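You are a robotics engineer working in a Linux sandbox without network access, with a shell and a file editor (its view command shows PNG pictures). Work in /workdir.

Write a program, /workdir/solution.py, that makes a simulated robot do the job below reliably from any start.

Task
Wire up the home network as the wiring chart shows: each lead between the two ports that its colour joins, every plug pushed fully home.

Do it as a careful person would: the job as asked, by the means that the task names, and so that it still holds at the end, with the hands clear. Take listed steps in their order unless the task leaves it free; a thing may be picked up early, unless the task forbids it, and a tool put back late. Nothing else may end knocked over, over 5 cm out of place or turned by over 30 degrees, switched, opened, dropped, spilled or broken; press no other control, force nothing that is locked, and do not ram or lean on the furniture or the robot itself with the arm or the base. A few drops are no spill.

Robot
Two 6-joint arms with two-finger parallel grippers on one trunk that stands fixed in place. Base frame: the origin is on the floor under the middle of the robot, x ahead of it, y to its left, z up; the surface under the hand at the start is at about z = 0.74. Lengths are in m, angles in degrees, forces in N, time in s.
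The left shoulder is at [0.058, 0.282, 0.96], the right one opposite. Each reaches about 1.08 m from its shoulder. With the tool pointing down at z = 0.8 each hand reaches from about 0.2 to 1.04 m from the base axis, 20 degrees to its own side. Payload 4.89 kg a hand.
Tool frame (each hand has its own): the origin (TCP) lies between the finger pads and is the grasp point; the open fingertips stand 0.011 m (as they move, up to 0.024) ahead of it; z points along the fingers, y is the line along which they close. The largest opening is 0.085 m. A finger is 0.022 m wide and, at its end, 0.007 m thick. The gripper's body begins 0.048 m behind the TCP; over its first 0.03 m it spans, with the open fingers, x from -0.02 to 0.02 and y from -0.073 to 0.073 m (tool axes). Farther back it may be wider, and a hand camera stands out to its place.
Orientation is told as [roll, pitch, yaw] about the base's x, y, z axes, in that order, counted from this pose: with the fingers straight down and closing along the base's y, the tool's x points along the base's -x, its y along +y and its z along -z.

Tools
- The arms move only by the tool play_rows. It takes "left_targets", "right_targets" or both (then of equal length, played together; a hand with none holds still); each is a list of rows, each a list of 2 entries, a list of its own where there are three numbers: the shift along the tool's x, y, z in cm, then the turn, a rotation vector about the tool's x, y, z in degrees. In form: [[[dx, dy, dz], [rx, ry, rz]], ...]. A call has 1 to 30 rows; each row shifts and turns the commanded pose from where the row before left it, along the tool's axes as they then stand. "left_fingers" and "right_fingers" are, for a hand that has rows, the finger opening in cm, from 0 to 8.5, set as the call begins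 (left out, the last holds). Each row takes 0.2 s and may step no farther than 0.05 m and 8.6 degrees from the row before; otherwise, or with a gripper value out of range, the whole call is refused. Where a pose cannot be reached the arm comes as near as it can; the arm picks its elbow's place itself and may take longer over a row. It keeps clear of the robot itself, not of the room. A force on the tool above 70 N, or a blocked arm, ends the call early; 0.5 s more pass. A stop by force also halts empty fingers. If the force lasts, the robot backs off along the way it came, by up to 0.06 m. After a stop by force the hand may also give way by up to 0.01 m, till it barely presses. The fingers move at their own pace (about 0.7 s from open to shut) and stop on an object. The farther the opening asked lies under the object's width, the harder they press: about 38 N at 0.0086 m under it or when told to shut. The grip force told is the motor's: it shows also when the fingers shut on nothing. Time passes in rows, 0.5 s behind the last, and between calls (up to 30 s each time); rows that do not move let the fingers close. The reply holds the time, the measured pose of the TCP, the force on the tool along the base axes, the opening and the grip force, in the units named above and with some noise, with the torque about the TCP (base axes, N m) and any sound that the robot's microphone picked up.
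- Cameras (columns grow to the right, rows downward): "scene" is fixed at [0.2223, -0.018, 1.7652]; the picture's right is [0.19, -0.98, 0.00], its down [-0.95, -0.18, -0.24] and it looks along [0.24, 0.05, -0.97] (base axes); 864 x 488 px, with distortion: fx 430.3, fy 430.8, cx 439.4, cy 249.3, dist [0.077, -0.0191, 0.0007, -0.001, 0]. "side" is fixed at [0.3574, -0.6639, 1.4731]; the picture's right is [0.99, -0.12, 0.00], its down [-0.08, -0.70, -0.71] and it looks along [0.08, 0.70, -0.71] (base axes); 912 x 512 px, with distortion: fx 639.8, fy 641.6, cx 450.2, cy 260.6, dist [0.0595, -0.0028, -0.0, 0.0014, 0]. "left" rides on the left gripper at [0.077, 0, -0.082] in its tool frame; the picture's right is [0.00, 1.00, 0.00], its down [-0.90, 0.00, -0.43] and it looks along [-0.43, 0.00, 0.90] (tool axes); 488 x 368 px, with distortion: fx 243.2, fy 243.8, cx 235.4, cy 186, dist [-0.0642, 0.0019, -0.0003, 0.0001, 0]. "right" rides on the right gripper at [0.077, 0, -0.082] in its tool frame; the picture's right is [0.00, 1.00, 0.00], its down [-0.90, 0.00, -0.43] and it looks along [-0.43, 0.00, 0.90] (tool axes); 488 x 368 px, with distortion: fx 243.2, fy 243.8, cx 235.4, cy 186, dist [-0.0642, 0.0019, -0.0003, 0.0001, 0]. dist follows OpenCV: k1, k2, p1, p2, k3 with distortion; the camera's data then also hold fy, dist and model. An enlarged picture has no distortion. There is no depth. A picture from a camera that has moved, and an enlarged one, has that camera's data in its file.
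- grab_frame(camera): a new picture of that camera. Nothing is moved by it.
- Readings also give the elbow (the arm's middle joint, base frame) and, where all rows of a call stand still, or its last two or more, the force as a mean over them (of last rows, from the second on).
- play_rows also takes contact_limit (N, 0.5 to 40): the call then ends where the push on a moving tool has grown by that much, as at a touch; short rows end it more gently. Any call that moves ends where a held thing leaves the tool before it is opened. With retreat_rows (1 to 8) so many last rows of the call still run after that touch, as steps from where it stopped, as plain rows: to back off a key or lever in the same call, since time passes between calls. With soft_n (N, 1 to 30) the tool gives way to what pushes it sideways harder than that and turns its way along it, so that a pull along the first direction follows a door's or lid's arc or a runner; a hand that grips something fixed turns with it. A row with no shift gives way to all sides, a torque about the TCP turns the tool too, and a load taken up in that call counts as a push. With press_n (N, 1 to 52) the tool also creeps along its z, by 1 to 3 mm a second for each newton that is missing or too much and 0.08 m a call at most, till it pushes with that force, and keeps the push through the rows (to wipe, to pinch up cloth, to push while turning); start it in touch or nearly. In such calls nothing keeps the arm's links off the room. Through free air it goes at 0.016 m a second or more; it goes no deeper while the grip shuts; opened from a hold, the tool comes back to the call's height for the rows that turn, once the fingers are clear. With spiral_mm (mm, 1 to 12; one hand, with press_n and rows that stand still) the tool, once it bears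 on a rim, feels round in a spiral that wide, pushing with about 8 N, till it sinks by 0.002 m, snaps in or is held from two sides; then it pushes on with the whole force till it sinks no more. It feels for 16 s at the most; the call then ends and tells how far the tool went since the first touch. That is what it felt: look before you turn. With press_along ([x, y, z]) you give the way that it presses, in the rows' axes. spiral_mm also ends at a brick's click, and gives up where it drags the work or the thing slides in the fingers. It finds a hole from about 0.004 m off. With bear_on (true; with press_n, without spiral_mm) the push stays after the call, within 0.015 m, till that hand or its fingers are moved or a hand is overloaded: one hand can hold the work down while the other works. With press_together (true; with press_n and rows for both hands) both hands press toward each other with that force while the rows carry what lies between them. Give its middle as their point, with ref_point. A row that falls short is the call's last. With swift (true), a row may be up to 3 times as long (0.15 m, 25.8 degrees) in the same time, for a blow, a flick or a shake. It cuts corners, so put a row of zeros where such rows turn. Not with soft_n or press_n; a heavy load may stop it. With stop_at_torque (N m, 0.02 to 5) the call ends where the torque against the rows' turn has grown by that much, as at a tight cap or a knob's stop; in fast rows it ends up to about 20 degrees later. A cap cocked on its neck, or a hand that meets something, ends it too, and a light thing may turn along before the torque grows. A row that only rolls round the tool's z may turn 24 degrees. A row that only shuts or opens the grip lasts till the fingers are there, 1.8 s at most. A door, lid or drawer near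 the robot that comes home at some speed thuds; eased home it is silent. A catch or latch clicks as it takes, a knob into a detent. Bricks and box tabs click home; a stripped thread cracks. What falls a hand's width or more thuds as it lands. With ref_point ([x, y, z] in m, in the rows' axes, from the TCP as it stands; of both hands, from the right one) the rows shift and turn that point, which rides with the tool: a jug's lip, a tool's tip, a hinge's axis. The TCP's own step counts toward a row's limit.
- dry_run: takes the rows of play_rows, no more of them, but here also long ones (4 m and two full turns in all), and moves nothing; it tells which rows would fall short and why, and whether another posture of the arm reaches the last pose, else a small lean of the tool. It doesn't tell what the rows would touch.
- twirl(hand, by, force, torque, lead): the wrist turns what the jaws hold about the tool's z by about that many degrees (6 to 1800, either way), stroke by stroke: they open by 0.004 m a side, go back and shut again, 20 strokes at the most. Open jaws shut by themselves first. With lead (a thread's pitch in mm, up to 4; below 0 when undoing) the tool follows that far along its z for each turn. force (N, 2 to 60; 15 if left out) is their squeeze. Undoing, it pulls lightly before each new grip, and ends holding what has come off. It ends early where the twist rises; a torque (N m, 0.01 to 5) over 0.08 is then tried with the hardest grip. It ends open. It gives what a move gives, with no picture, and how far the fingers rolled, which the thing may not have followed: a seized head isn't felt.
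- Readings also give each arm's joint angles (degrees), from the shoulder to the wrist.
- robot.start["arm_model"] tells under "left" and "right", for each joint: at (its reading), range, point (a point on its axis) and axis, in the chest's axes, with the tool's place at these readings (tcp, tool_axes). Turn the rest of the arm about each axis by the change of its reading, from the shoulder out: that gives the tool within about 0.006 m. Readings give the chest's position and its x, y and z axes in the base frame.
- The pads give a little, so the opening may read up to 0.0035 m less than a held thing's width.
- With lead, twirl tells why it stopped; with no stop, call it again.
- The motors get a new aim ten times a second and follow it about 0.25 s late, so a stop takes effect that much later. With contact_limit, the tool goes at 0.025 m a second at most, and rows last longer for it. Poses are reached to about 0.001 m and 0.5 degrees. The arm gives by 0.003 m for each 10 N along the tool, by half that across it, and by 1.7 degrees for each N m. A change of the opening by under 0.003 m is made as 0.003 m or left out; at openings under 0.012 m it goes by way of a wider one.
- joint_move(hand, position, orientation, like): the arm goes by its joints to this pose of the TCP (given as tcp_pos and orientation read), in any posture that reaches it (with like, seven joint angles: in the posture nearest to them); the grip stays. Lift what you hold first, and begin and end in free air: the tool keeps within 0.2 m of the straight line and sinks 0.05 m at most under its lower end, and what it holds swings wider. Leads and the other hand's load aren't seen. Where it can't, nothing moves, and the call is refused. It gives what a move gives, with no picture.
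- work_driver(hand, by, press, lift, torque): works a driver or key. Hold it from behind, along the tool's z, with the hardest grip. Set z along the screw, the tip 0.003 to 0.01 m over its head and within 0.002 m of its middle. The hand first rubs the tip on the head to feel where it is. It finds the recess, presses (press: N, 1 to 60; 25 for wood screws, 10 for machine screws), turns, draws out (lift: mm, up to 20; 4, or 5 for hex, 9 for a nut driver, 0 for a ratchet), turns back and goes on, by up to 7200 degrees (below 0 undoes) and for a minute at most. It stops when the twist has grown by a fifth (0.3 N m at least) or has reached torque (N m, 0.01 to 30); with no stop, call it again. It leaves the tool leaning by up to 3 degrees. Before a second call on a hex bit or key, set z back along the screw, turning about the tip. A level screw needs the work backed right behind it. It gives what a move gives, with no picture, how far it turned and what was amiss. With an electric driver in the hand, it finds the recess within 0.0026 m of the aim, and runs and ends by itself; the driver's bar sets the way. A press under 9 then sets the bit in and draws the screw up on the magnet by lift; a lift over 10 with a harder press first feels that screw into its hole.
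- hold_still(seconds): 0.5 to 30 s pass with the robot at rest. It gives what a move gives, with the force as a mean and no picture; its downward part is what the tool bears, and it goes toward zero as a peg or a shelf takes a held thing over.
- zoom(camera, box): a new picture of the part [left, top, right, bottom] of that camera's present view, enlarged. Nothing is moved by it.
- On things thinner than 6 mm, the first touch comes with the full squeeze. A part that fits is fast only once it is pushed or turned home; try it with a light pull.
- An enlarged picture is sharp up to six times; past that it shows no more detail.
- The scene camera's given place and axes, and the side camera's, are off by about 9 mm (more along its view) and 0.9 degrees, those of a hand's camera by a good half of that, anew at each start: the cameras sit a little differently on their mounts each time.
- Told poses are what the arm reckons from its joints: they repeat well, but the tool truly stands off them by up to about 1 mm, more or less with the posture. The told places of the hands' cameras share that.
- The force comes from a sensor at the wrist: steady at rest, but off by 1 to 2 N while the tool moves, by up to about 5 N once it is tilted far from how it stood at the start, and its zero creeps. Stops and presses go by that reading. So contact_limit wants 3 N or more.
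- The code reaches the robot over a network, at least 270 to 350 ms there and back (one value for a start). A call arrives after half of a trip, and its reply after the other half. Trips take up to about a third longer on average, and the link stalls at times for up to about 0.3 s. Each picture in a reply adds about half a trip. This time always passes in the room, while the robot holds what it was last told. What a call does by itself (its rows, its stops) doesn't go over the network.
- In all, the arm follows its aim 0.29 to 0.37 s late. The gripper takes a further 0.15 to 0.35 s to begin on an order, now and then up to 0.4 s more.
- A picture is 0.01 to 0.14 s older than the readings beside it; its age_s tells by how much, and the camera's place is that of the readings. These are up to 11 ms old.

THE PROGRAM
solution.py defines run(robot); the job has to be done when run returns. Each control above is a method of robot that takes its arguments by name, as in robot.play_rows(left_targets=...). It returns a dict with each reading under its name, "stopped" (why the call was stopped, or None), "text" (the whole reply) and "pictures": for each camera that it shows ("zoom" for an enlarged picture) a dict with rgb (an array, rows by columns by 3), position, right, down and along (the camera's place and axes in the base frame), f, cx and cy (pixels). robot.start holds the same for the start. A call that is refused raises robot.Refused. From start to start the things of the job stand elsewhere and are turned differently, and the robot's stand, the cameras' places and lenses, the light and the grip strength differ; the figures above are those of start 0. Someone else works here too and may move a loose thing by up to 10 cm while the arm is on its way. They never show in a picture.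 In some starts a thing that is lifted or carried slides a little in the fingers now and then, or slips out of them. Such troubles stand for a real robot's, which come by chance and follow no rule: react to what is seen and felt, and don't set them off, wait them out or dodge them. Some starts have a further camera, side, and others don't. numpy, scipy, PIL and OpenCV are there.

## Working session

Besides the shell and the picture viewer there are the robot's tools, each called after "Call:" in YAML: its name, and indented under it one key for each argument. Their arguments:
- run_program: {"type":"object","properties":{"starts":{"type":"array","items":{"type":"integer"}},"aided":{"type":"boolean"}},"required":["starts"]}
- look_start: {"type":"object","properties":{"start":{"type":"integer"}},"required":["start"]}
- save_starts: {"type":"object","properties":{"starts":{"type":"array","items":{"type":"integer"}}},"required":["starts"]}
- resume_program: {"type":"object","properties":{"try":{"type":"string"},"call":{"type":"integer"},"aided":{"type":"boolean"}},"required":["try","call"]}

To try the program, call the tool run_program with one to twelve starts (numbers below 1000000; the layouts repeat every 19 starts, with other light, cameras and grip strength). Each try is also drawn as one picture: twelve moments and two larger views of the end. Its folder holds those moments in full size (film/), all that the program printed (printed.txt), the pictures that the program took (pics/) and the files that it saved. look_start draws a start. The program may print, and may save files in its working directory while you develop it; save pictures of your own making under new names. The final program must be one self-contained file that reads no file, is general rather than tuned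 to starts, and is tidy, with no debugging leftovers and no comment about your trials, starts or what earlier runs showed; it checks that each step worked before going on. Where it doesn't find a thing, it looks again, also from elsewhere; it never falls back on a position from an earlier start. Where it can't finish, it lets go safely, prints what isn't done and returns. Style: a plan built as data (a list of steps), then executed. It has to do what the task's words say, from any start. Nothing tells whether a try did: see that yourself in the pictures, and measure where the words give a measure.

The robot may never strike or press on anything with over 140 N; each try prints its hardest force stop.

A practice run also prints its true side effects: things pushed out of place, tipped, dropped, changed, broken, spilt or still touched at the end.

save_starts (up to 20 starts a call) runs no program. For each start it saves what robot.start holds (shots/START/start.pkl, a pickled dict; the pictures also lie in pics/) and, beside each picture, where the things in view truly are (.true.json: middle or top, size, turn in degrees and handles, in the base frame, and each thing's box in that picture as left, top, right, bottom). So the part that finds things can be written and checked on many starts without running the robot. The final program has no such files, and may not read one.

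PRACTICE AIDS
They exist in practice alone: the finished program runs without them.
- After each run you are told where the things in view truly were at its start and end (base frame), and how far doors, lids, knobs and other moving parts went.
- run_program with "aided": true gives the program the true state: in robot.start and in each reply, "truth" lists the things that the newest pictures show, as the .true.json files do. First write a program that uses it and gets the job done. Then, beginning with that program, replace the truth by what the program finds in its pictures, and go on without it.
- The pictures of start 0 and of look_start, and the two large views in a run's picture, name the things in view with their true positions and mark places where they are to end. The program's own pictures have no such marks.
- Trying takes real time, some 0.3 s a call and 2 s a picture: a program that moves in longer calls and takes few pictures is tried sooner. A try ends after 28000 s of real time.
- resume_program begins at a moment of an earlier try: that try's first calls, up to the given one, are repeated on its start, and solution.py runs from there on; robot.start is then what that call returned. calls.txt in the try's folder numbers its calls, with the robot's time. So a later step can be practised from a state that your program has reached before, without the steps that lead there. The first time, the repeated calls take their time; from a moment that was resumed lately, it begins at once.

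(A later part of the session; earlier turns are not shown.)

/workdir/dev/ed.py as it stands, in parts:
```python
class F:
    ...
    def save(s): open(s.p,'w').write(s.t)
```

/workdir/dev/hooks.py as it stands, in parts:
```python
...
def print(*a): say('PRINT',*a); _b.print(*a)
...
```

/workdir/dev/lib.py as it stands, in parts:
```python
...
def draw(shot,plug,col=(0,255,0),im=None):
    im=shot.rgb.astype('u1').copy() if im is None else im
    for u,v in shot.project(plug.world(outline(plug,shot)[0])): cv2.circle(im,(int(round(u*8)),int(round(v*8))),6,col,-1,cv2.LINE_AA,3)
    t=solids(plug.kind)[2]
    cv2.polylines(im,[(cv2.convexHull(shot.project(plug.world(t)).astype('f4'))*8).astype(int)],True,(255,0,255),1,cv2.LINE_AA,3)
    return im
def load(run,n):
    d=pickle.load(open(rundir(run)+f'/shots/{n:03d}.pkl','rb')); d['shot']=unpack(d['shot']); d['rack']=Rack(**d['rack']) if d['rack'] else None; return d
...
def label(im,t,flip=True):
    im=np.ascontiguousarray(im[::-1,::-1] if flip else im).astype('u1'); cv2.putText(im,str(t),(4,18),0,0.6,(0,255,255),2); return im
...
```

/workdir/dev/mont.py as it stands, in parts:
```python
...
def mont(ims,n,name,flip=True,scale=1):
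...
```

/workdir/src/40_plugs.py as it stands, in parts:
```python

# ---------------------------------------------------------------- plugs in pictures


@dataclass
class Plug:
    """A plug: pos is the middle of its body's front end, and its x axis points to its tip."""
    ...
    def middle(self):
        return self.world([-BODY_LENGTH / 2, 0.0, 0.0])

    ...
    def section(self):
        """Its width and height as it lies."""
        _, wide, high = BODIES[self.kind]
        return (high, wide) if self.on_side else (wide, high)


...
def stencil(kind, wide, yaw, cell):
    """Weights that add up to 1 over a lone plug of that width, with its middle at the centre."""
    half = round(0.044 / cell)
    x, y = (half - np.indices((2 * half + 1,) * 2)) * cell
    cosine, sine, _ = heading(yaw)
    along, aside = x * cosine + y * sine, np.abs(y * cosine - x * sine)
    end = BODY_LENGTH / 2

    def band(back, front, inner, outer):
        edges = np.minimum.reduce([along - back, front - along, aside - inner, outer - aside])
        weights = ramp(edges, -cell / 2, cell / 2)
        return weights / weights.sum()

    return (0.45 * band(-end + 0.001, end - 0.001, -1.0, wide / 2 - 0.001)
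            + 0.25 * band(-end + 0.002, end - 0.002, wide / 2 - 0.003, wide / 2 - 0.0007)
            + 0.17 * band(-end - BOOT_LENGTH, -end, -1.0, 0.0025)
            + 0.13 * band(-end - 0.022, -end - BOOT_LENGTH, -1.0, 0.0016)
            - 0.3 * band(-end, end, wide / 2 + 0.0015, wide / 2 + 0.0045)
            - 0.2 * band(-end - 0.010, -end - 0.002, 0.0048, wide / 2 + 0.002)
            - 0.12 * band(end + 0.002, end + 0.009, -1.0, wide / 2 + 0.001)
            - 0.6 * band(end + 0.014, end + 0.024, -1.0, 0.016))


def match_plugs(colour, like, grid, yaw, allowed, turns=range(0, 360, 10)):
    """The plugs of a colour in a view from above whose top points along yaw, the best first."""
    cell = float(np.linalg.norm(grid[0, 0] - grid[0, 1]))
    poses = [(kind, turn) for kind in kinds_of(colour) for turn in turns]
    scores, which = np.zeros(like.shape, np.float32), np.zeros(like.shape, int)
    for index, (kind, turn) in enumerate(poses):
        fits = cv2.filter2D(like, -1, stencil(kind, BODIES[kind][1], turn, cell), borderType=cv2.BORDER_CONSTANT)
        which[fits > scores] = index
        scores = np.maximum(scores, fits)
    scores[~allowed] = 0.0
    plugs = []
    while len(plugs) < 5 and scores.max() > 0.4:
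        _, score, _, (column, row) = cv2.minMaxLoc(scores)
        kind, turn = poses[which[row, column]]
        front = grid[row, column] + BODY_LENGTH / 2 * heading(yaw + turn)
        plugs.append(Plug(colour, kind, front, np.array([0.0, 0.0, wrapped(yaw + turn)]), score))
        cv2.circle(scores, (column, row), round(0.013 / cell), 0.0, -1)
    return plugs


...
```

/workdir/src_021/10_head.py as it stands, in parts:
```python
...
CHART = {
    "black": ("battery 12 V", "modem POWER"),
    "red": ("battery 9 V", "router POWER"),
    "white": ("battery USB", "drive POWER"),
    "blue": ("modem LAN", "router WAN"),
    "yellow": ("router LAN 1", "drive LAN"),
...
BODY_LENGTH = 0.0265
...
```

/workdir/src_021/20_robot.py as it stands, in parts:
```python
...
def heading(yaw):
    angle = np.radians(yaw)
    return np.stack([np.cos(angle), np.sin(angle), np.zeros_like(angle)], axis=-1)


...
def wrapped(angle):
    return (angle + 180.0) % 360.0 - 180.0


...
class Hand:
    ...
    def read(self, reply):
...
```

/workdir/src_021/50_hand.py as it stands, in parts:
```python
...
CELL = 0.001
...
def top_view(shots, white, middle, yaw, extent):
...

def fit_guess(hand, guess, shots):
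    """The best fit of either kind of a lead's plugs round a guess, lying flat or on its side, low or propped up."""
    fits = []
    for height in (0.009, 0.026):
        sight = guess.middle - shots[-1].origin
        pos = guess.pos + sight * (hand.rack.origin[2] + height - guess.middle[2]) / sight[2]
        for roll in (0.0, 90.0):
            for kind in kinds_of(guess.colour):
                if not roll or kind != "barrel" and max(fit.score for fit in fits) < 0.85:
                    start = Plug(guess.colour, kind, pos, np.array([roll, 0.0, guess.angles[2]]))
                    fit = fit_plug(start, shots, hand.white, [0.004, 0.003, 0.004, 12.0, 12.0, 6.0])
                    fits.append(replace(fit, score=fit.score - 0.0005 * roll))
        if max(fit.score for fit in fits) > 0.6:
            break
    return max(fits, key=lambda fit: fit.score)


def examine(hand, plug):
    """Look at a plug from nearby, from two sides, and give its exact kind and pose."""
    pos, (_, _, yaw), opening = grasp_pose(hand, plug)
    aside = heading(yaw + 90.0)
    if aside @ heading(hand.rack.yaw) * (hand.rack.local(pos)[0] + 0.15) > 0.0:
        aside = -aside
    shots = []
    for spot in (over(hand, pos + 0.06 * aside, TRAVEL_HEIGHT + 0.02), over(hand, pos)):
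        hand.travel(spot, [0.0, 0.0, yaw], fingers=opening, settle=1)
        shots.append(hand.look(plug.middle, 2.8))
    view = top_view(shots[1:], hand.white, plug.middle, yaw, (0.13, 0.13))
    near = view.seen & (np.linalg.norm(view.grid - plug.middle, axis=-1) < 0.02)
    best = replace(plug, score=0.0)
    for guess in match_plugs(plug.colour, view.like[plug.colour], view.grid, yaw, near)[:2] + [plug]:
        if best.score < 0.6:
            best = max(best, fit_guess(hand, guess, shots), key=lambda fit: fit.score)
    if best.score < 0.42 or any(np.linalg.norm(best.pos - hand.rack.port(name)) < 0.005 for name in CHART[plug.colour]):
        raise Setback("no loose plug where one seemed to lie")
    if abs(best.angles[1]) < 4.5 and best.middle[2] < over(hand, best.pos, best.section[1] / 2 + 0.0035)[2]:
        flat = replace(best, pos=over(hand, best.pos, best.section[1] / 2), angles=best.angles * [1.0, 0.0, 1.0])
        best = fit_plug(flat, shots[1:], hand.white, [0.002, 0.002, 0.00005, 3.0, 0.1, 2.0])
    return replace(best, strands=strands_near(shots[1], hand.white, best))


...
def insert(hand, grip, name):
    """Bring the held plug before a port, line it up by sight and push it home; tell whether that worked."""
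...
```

```bash
cd /workdir && cat > dev/t_ex2.py <<'EOF'
import os; os.environ['OMP_NUM_THREADS']='1'; os.environ['OPENBLAS_NUM_THREADS']='1'
exec(open('/workdir/dev/lib.py').read())
R=pickle.load(open('/tmp/ex2.pkl','rb'))
def shape(shot,white,plug):
    view=top_view([shot],white,plug.middle,plug.angles[2],(0.089,0.089))
    like=view.like[plug.colour]
    return float((like*stencil(plug.kind,plug.section[0],0.0,CELL)).sum()), float((like*stencil(plug.kind,plug.section[0],180.0,CELL)).sum())
O=[]
for c,out,t in R:
    d=load(c[0],c[1]); row=[]
    for tag,gs,f in out:
        p=Plug(**f); row.append((tag,gs,f,*shape(d['shot'],d['white'],p)))
    O.append((c,row))
pickle.dump(O,open('/tmp/ex3.pkl','wb'))
for col in CHART:
    a=np.array([[Plug(**b[2]).score,b[3],b[4]] for c,row in O if c[3]==col for b in [max(row,key=lambda r:r[2]['score'])] if b[2]['score']>0.75])
    print(col,len(a),'shape pct',np.percentile(a[:,1],[0,2,10,50]).round(2),'fwd-rev',np.percentile(a[:,1]-a[:,2],[0,2,10,50]).round(2))
EOF
time python dev/t_ex2.py
```

```text
black 67 shape pct [0.72 0.76 0.81 0.94] fwd-rev [0.26 0.26 0.28 0.35]
red 78 shape pct [0.89 0.9  0.99 1.  ] fwd-rev [0.4  0.4  0.41 0.41]
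white 94 shape pct [0.37 0.44 0.73 0.92] fwd-rev [-0.27 -0.24  0.23  0.34]
blue 131 shape pct [0.79 0.83 0.93 0.99] fwd-rev [0.24 0.31 0.38 0.4 ]
yellow 125 shape pct [0.9  0.95 0.99 0.99] fwd-rev [0.31 0.37 0.39 0.4 ]
real	0m10.719s
user	0m10.158s
sys	0m0.315s
```

```bash
cd /workdir && cat > dev/t_ex3.py <<'EOF'
exec(open('/workdir/dev/lib.py').read())
O=pickle.load(open('/tmp/ex3.pkl','rb'))
ims=[];k=0
rows=[]
for c,row in O:
    run,n,ok,colour,kind,mid,ang,s=c
    b=max(row,key=lambda r:r[2]['score']+r[3]); p=Plug(**b[2])
    same=ok and np.linalg.norm((p.middle-mid)[:2])<0.005 and abs(wrapped(p.angles[2]-ang[2]))<15
    if not same or b[3]<0.62 or p.score<0.5:
        rows.append((c,b,p,same))
rows.sort(key=lambda r:r[1][3]+r[2].score)
for c,b,p,same in rows:
    run,n,ok,colour,kind,mid,ang,s=c
    print(k,run,n,colour,'old',('ok %.2f'%s) if ok else 'none','same' if same else 'DIFF','new',b[0],'fit %.2f shape %.2f rev %.2f'%(p.score,b[3],b[4]),'z',round((p.middle[2]-0.74)*1000))
    d=load(run,n); im=draw(d['shot'],p); h,w=im.shape[:2]
    ims.append(label(im[h//6:,w//4:-w//4],f"{k} {p.score:.2f} {b[3]:.2f}")); k+=1
mont(ims[:40],10,'/workdir/view/show.png',False,0.7)
if len(ims)>40: mont(ims[40:80],10,'/workdir/view/show2.png',False,0.7)
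EOF
python dev/t_ex3.py
```

```text
0 021/74 342 white old none DIFF new s fit 0.05 shape -0.42 rev 0.02 z 27
1 021/74 376 white old none DIFF new s fit 0.05 shape -0.43 rev 0.02 z 27
2 021/74 364 white old none DIFF new s fit 0.22 shape -0.39 rev 0.04 z 21
3 021/74 354 white old none DIFF new s fit 0.14 shape 0.10 rev -0.26 z 7
4 021/74 348 white old none DIFF new f fit 0.29 shape 0.09 rev 0.06 z 32
5 021/74 370 white old none DIFF new f fit 0.30 shape 0.13 rev 0.10 z 32
6 021/74 161 black old ok 0.46 DIFF new b fit 0.35 shape 0.12 rev 0.03 z 10
7 021/74 336 white old none DIFF new s fit 0.29 shape 0.19 rev 0.04 z 6
8 021/74 155 black old none DIFF new b fit 0.36 shape 0.27 rev 0.29 z 8
9 021/74 130 black old ok 0.46 DIFF new s fit 0.30 shape 0.34 rev 0.01 z 7
10 021/42 144 black old none DIFF new b fit 0.13 shape 0.52 rev 0.41 z 8
11 021/74 143 black old none DIFF new s fit 0.38 shape 0.37 rev 0.16 z 9
12 021/74 137 black old none DIFF new f fit 0.38 shape 0.48 rev 0.40 z 25
13 021/74 124 black old none DIFF new f fit 0.34 shape 0.54 rev 0.37 z 26
14 021/74 168 black old none DIFF new f fit 0.30 shape 0.58 rev 0.26 z 23
15 021/74 276 white old ok 0.89 same new f fit 0.50 shape 0.46 rev 0.08 z 13
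16 021/74 306 black old ok 0.44 DIFF new b fit 0.51 shape 0.52 rev 0.49 z 6
17 021/74 149 black old none DIFF new s fit 0.43 shape 0.61 rev 0.18 z 25
18 021/74 313 black old none DIFF new s fit 0.39 shape 0.65 rev 0.13 z 12
19 021/74 269 white old ok 0.64 same new f fit 0.64 shape 0.56 rev 0.20 z 13
20 021/74 262 white old ok 0.62 same new s fit 0.63 shape 0.61 rev 0.17 z 13
21 021/74 229 white old ok 0.82 same new f fit 0.90 shape 0.37 rev 0.15 z 11
22 021/74 223 white old ok 0.85 same new s fit 0.86 shape 0.42 rev 0.30 z 14
23 021/74 216 white old ok 0.93 same new f fit 0.93 shape 0.45 rev 0.23 z 13
24 021/74 255 white old ok 0.93 same new f fit 0.92 shape 0.48 rev 0.08 z 11
25 021/74 249 white old ok 0.90 same new s fit 0.94 shape 0.47 rev 0.06 z 11
26 016/37 110 blue old ok 0.80 DIFF new f fit 0.70 shape 0.84 rev 0.33 z 7
27 021/74 200 white old ok 0.60 DIFF new s fit 0.65 shape 0.91 rev 0.62 z 7
28 021/56 88 black old ok 0.69 DIFF new f fit 0.86 shape 0.72 rev 0.23 z 6
29 021/56 94 black old ok 0.82 DIFF new s fit 0.92 shape 0.75 rev 0.43 z 5
30 016/37 170 white old ok 0.79 DIFF new f fit 0.95 shape 0.73 rev 0.44 z 6
31 016/20 75 black old ok 0.66 DIFF new f fit 0.80 shape 0.91 rev 0.64 z 6
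32 021/74 236 white old ok 0.78 DIFF new f fit 0.96 shape 0.77 rev 0.39 z 7
33 017/51 205 red old ok 0.85 DIFF new f fit 0.83 shape 0.90 rev 0.42 z 6
34 021/46 188 white old ok 0.97 DIFF new f fit 0.90 shape 0.94 rev 0.64 z 5
35 017/21 110 white old ok 0.84 DIFF new f fit 1.00 shape 0.86 rev 0.50 z 7
36 017/51 170 white old ok 1.00 DIFF new f fit 0.98 shape 0.98 rev 0.60 z 4
```

View /workdir/view/show.png

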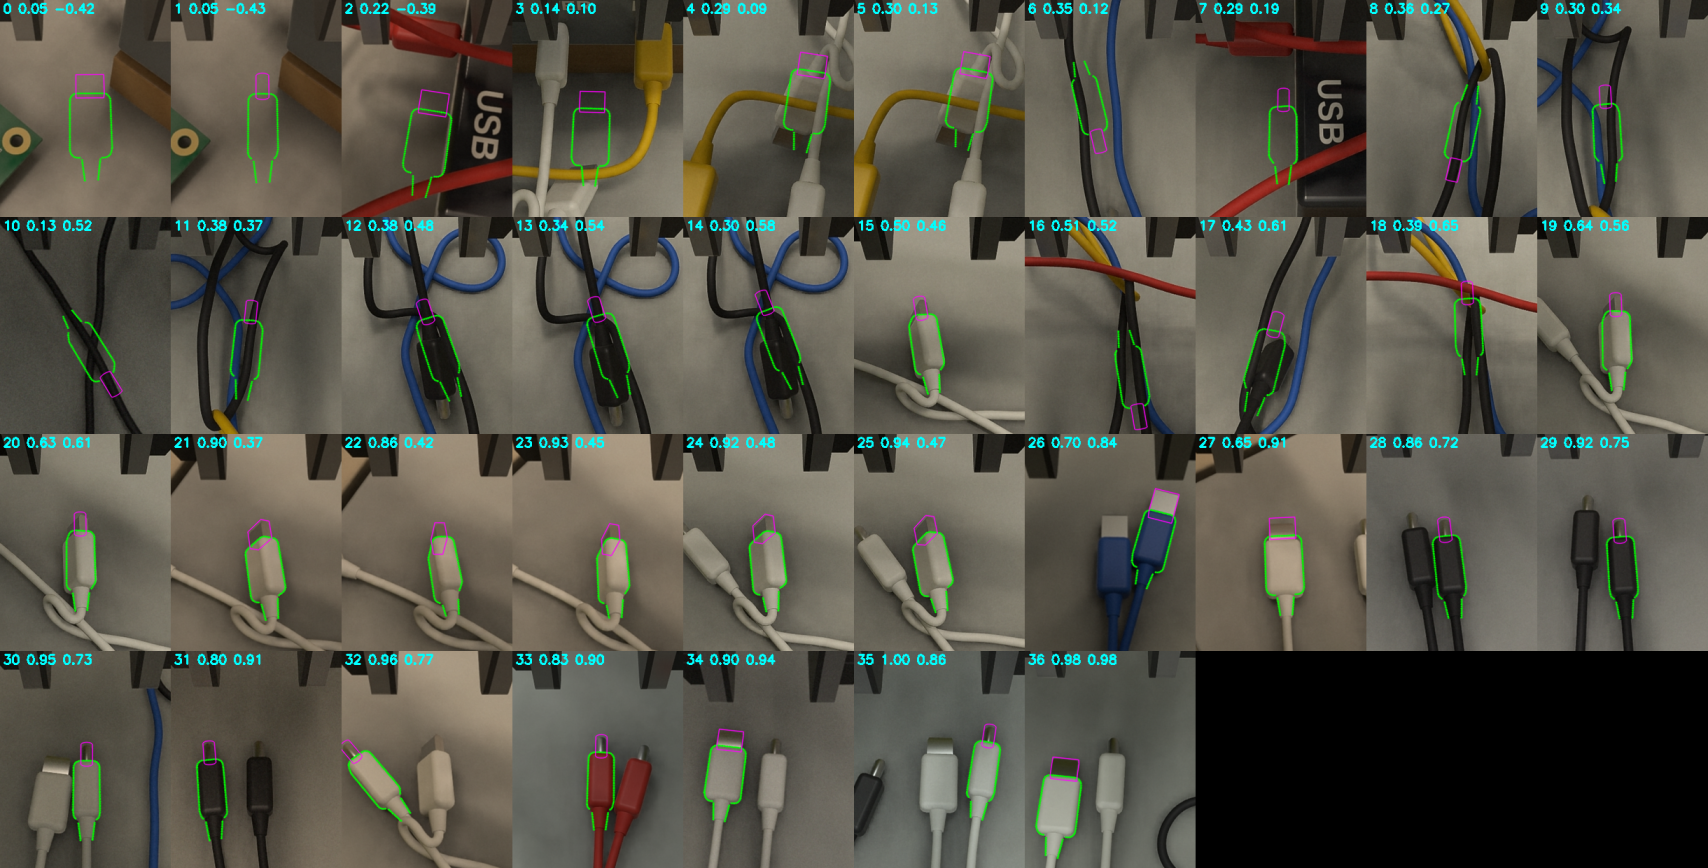

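```bash
cd /workdir && python - <<'EOF'
import sys; sys.path.insert(0,'/workdir')
from dev.ed import F
f=F('src/40_plugs.py')
f.rep("def match_plugs(colour, like, grid, yaw, allowed, turns=range(0, 360, 10)):","def match_plugs(colour, like, grid, yaw, allowed):")
f.rep("for turn in turns]","for turn in range(0, 360, 10)]")
f.rep("    half = round(0.044 / cell)\n","    half = round(STENCIL_REACH / cell)\n")
f.rep("# ---------------------------------------------------------------- plugs in pictures\n\n","# ---------------------------------------------------------------- plugs in pictures\n\nSTENCIL_REACH = 0.044\n\n")
f.save()
f=F('src/50_hand.py')
f.rep('''def fit_guess(hand, guess, shots):
    """The best fit of either kind of a lead's plugs round a guess, lying flat or on its side, low or propped up."""
''','''def colour_match(shot, white, plug):
    """How well a picture's colours bear out a plug's pose; not at all if they better suit it end for end."""
    like = top_view([shot], white, plug.middle, plug.angles[2], (2 * STENCIL_REACH + CELL,) * 2).like[plug.colour]
    forward, backward = (float(np.sum(like * stencil(plug.kind, plug.section[0], turn, CELL))) for turn in (0.0, 180.0))
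    return forward if forward > backward else 0.0


def fit_guess(hand, guess, shots):
    """The best fit of either kind of a lead's plugs round a guess, lying flat or on its side, low or propped up.

    Its score counts both its edges and its colours.
    """
''')
f.rep('''            break
    return max(fits, key=lambda fit: fit.score)
''','''            break
    best = max(fits, key=lambda fit: fit.score)
    return replace(best, score=(best.score + colour_match(shots[-1], hand.white, best)) / 2)
''')
f.rep('''        if best.score < 0.6:
            best = max(best, fit_guess''','''        if best.score < 0.7:
            best = max(best, fit_guess''')
f.rep("    if best.score < 0.42 or any(","    if best.score < 0.54 or any(")
f.save()
EOF
cat > dev/t_ex4.py <<'EOF'
import os; os.environ['OMP_NUM_THREADS']='1'; os.environ['OPENBLAS_NUM_THREADS']='1'
exec(open('/workdir/dev/lib.py').read())
import multiprocessing as mp, types
cv2.setNumThreads(1)
O=pickle.load(open('/tmp/ex3.pkl','rb'))
class H:
    def __init__(s,run,n):
        s.d=[load(run,n-1),load(run,n)]; s.rack=s.d[1]['rack']; s.white=s.d[1]['white']; s.k=0
    def yaw_for(s,p,y): return s.d[1]['angles'][2]
    def travel(s,*a,**k): pass
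    def look(s,*a): s.k+=1; return s.d[s.k-1]['shot']
def work(c):
    run,n,ok,colour,kind,mid,ang,s=c
    h=H(run,n); yaw=h.d[1]['angles'][2]; middle=h.d[1]['target']
    plug=Plug(colour,kind,middle+BODY_LENGTH/2*heading(yaw),np.array([0,0,wrapped(yaw)]))
    try: p=examine(h,plug)
    except Setback: p=None
    same=(p is None and not ok) or (p is not None and ok and p.kind==kind and np.linalg.norm((p.middle-mid)[:2])<0.002 and abs(wrapped(p.angles[2]-ang[2]))<5)
    if not same: print(run,n,colour,'old',(kind,(mid*1000).round(),ang.round(),s) if ok else None,'new',p and (p.kind,(p.middle*1000).round(),p.angles.round(),round(p.score,2)),flush=True)
    return same
if __name__=='__main__':
    C=[c for c,row in O if c[3] in ('white','black') or c[7]<0.85]
    with mp.Pool(2) as p: r=p.map(work,C,chunksize=4)
    print(len(r),sum(r))
EOF
time python dev/t_ex4.py
```

```text
016/37 170 white old ('usb', array([287., 248., 745.]), array([ 3., -0., 83.]), 0.79) new ('barrel', array([303., 254., 746.]), array([ 0., -0., 90.]), 0.99)
021/74 130 black old ('barrel', array([508.,  73., 767.]), array([-0., -2., 83.]), 0.46) new None
021/74 161 black old ('barrel', array([522., 220., 769.]), array([-4., -1., 72.]), 0.46) new None
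021/74 200 white old ('usb', array([298., 350., 745.]), array([  -1.,    0., -116.]), 0.6) new ('usb', array([298., 351., 747.]), array([-3., -6., 62.]), 0.76)
021/74 300 black old ('barrel', array([511., 184., 747.]), array([-0.,  7., 97.]), 0.7) new None
021/74 306 black old ('barrel', array([514.,  69., 754.]), array([ -8.,   0., -95.]), 0.44) new None
021/74 276 white old ('usb', array([ 320., -104.,  752.]), array([114.,   5.,  21.]), 0.89) new None
305 298
real	4m26.607s
user	8m1.531s
sys	0m29.599s
```

```bash
cd /workdir && python - <<'EOF'
import pickle,numpy as np
O=pickle.load(open('/tmp/ex3.pkl','rb'))
for c,row in O:
    if c[0]=='021/74' and c[1] in (200,300,319,276,306):
        print(c[1],[(r[0],round(r[2]['score'],2),round(r[3],2),round(r[4],2)) for r in row])
print('reversed fits with a fair sum')
for c,row in O:
    if not c[2]: continue
    for r in row:
        a=r[2]['angles'][2]
        if abs((a-c[6][2]+180)%360-180)>120 and r[2]['score']+r[3]>1.08 and r[3]>r[4]-0.1: print(c[0],c[1],c[3],r[0],round(r[2]['score'],2),round(r[3],2),round(r[4],2))
EOF
```

```text
200 [('f', 0.62, 0.91, 0.62), ('f', 0.62, 0.89, 0.59), ('b', 0.74, 0.67, 0.92), ('b', 0.14, 0.51, 0.28), ('s', 0.65, 0.91, 0.62)]
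276 [('f', 0.5, 0.46, 0.08), ('b', 0.2, 0.35, 0.17), ('s', 0.4, 0.46, 0.14)]
300 [('f', 0.7, 0.65, 0.69), ('f', 0.45, 0.56, 0.27), ('b', 0.37, 0.42, 0.35), ('b', 0.51, 0.55, 0.48), ('s', 0.72, 0.65, 0.69)]
306 [('f', 0.3, 0.69, 0.15), ('f', 0.42, 0.55, 0.5), ('b', 0.35, 0.62, 0.54), ('b', 0.51, 0.52, 0.49), ('s', 0.29, 0.62, 0.37)]
319 [('f', 0.38, 0.6, 0.35), ('f', 0.4, 0.3, 0.41), ('b', 0.66, 0.68, 0.58), ('b', 0.25, 0.06, 0.08), ('s', 0.34, 0.39, 0.24)]
reversed fits with a fair sum
017/21 103 white b 0.72 0.6 0.7
021/74 200 white f 0.62 0.91 0.62
021/74 200 white f 0.62 0.89 0.59
021/74 200 white s 0.65 0.91 0.62
021/74 326 black b 0.52 0.76 0.85
```

```bash
cd /workdir && python - <<'EOF'
import sys; sys.path.insert(0,'/workdir')
from dev.ed import F
f=F('src/50_hand.py')
f.rep("""a plug's pose; not at all if they better suit it end for end.""","""a plug's pose; much less so if they better suit it end for end.""")
f.rep("    return forward if forward > backward else 0.0\n","    return forward - 2.0 * max(0.0, backward - forward)\n")
f.save()
EOF
sed -i "s/^    C=\[c for c,row in O if .*/    C=[c for c,row in O if c[0]=='021\/74' or c[7]<0.75]/" dev/t_ex4.py && python dev/t_ex4.py; dev/build.sh && (python -m pyflakes solution.py 2>/dev/null; grep -n "open(\|pickle\|truth" solution.py | head)
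```

```text
021/74 130 black old ('barrel', array([508.,  73., 767.]), array([-0., -2., 83.]), 0.46) new None
021/74 161 black old ('barrel', array([522., 220., 769.]), array([-4., -1., 72.]), 0.46) new None
021/74 200 white old ('usb', array([298., 350., 745.]), array([  -1.,    0., -116.]), 0.6) new ('usb', array([298., 351., 747.]), array([-3., -6., 62.]), 0.76)
021/74 306 black old ('barrel', array([514.,  69., 754.]), array([ -8.,   0., -95.]), 0.44) new None
021/74 276 white old ('usb', array([ 320., -104.,  752.]), array([114.,   5.,  21.]), 0.89) new None
170 165
built 1500
1271:            if self.is_open(spot) and max(self.reach(hand, place, name) for hand in self.hands.values()) > 0.02:
1277:    def is_open(self, point):
1289:        ways = [way for way in 0.05 * heading(np.array([20.0, -20.0, 160.0, -160.0])) if self.is_open(plug.middle + frame @ way)]
1319:            if self.hand.slack(pos, angles) > 0.015 and self.is_open(pos):
```

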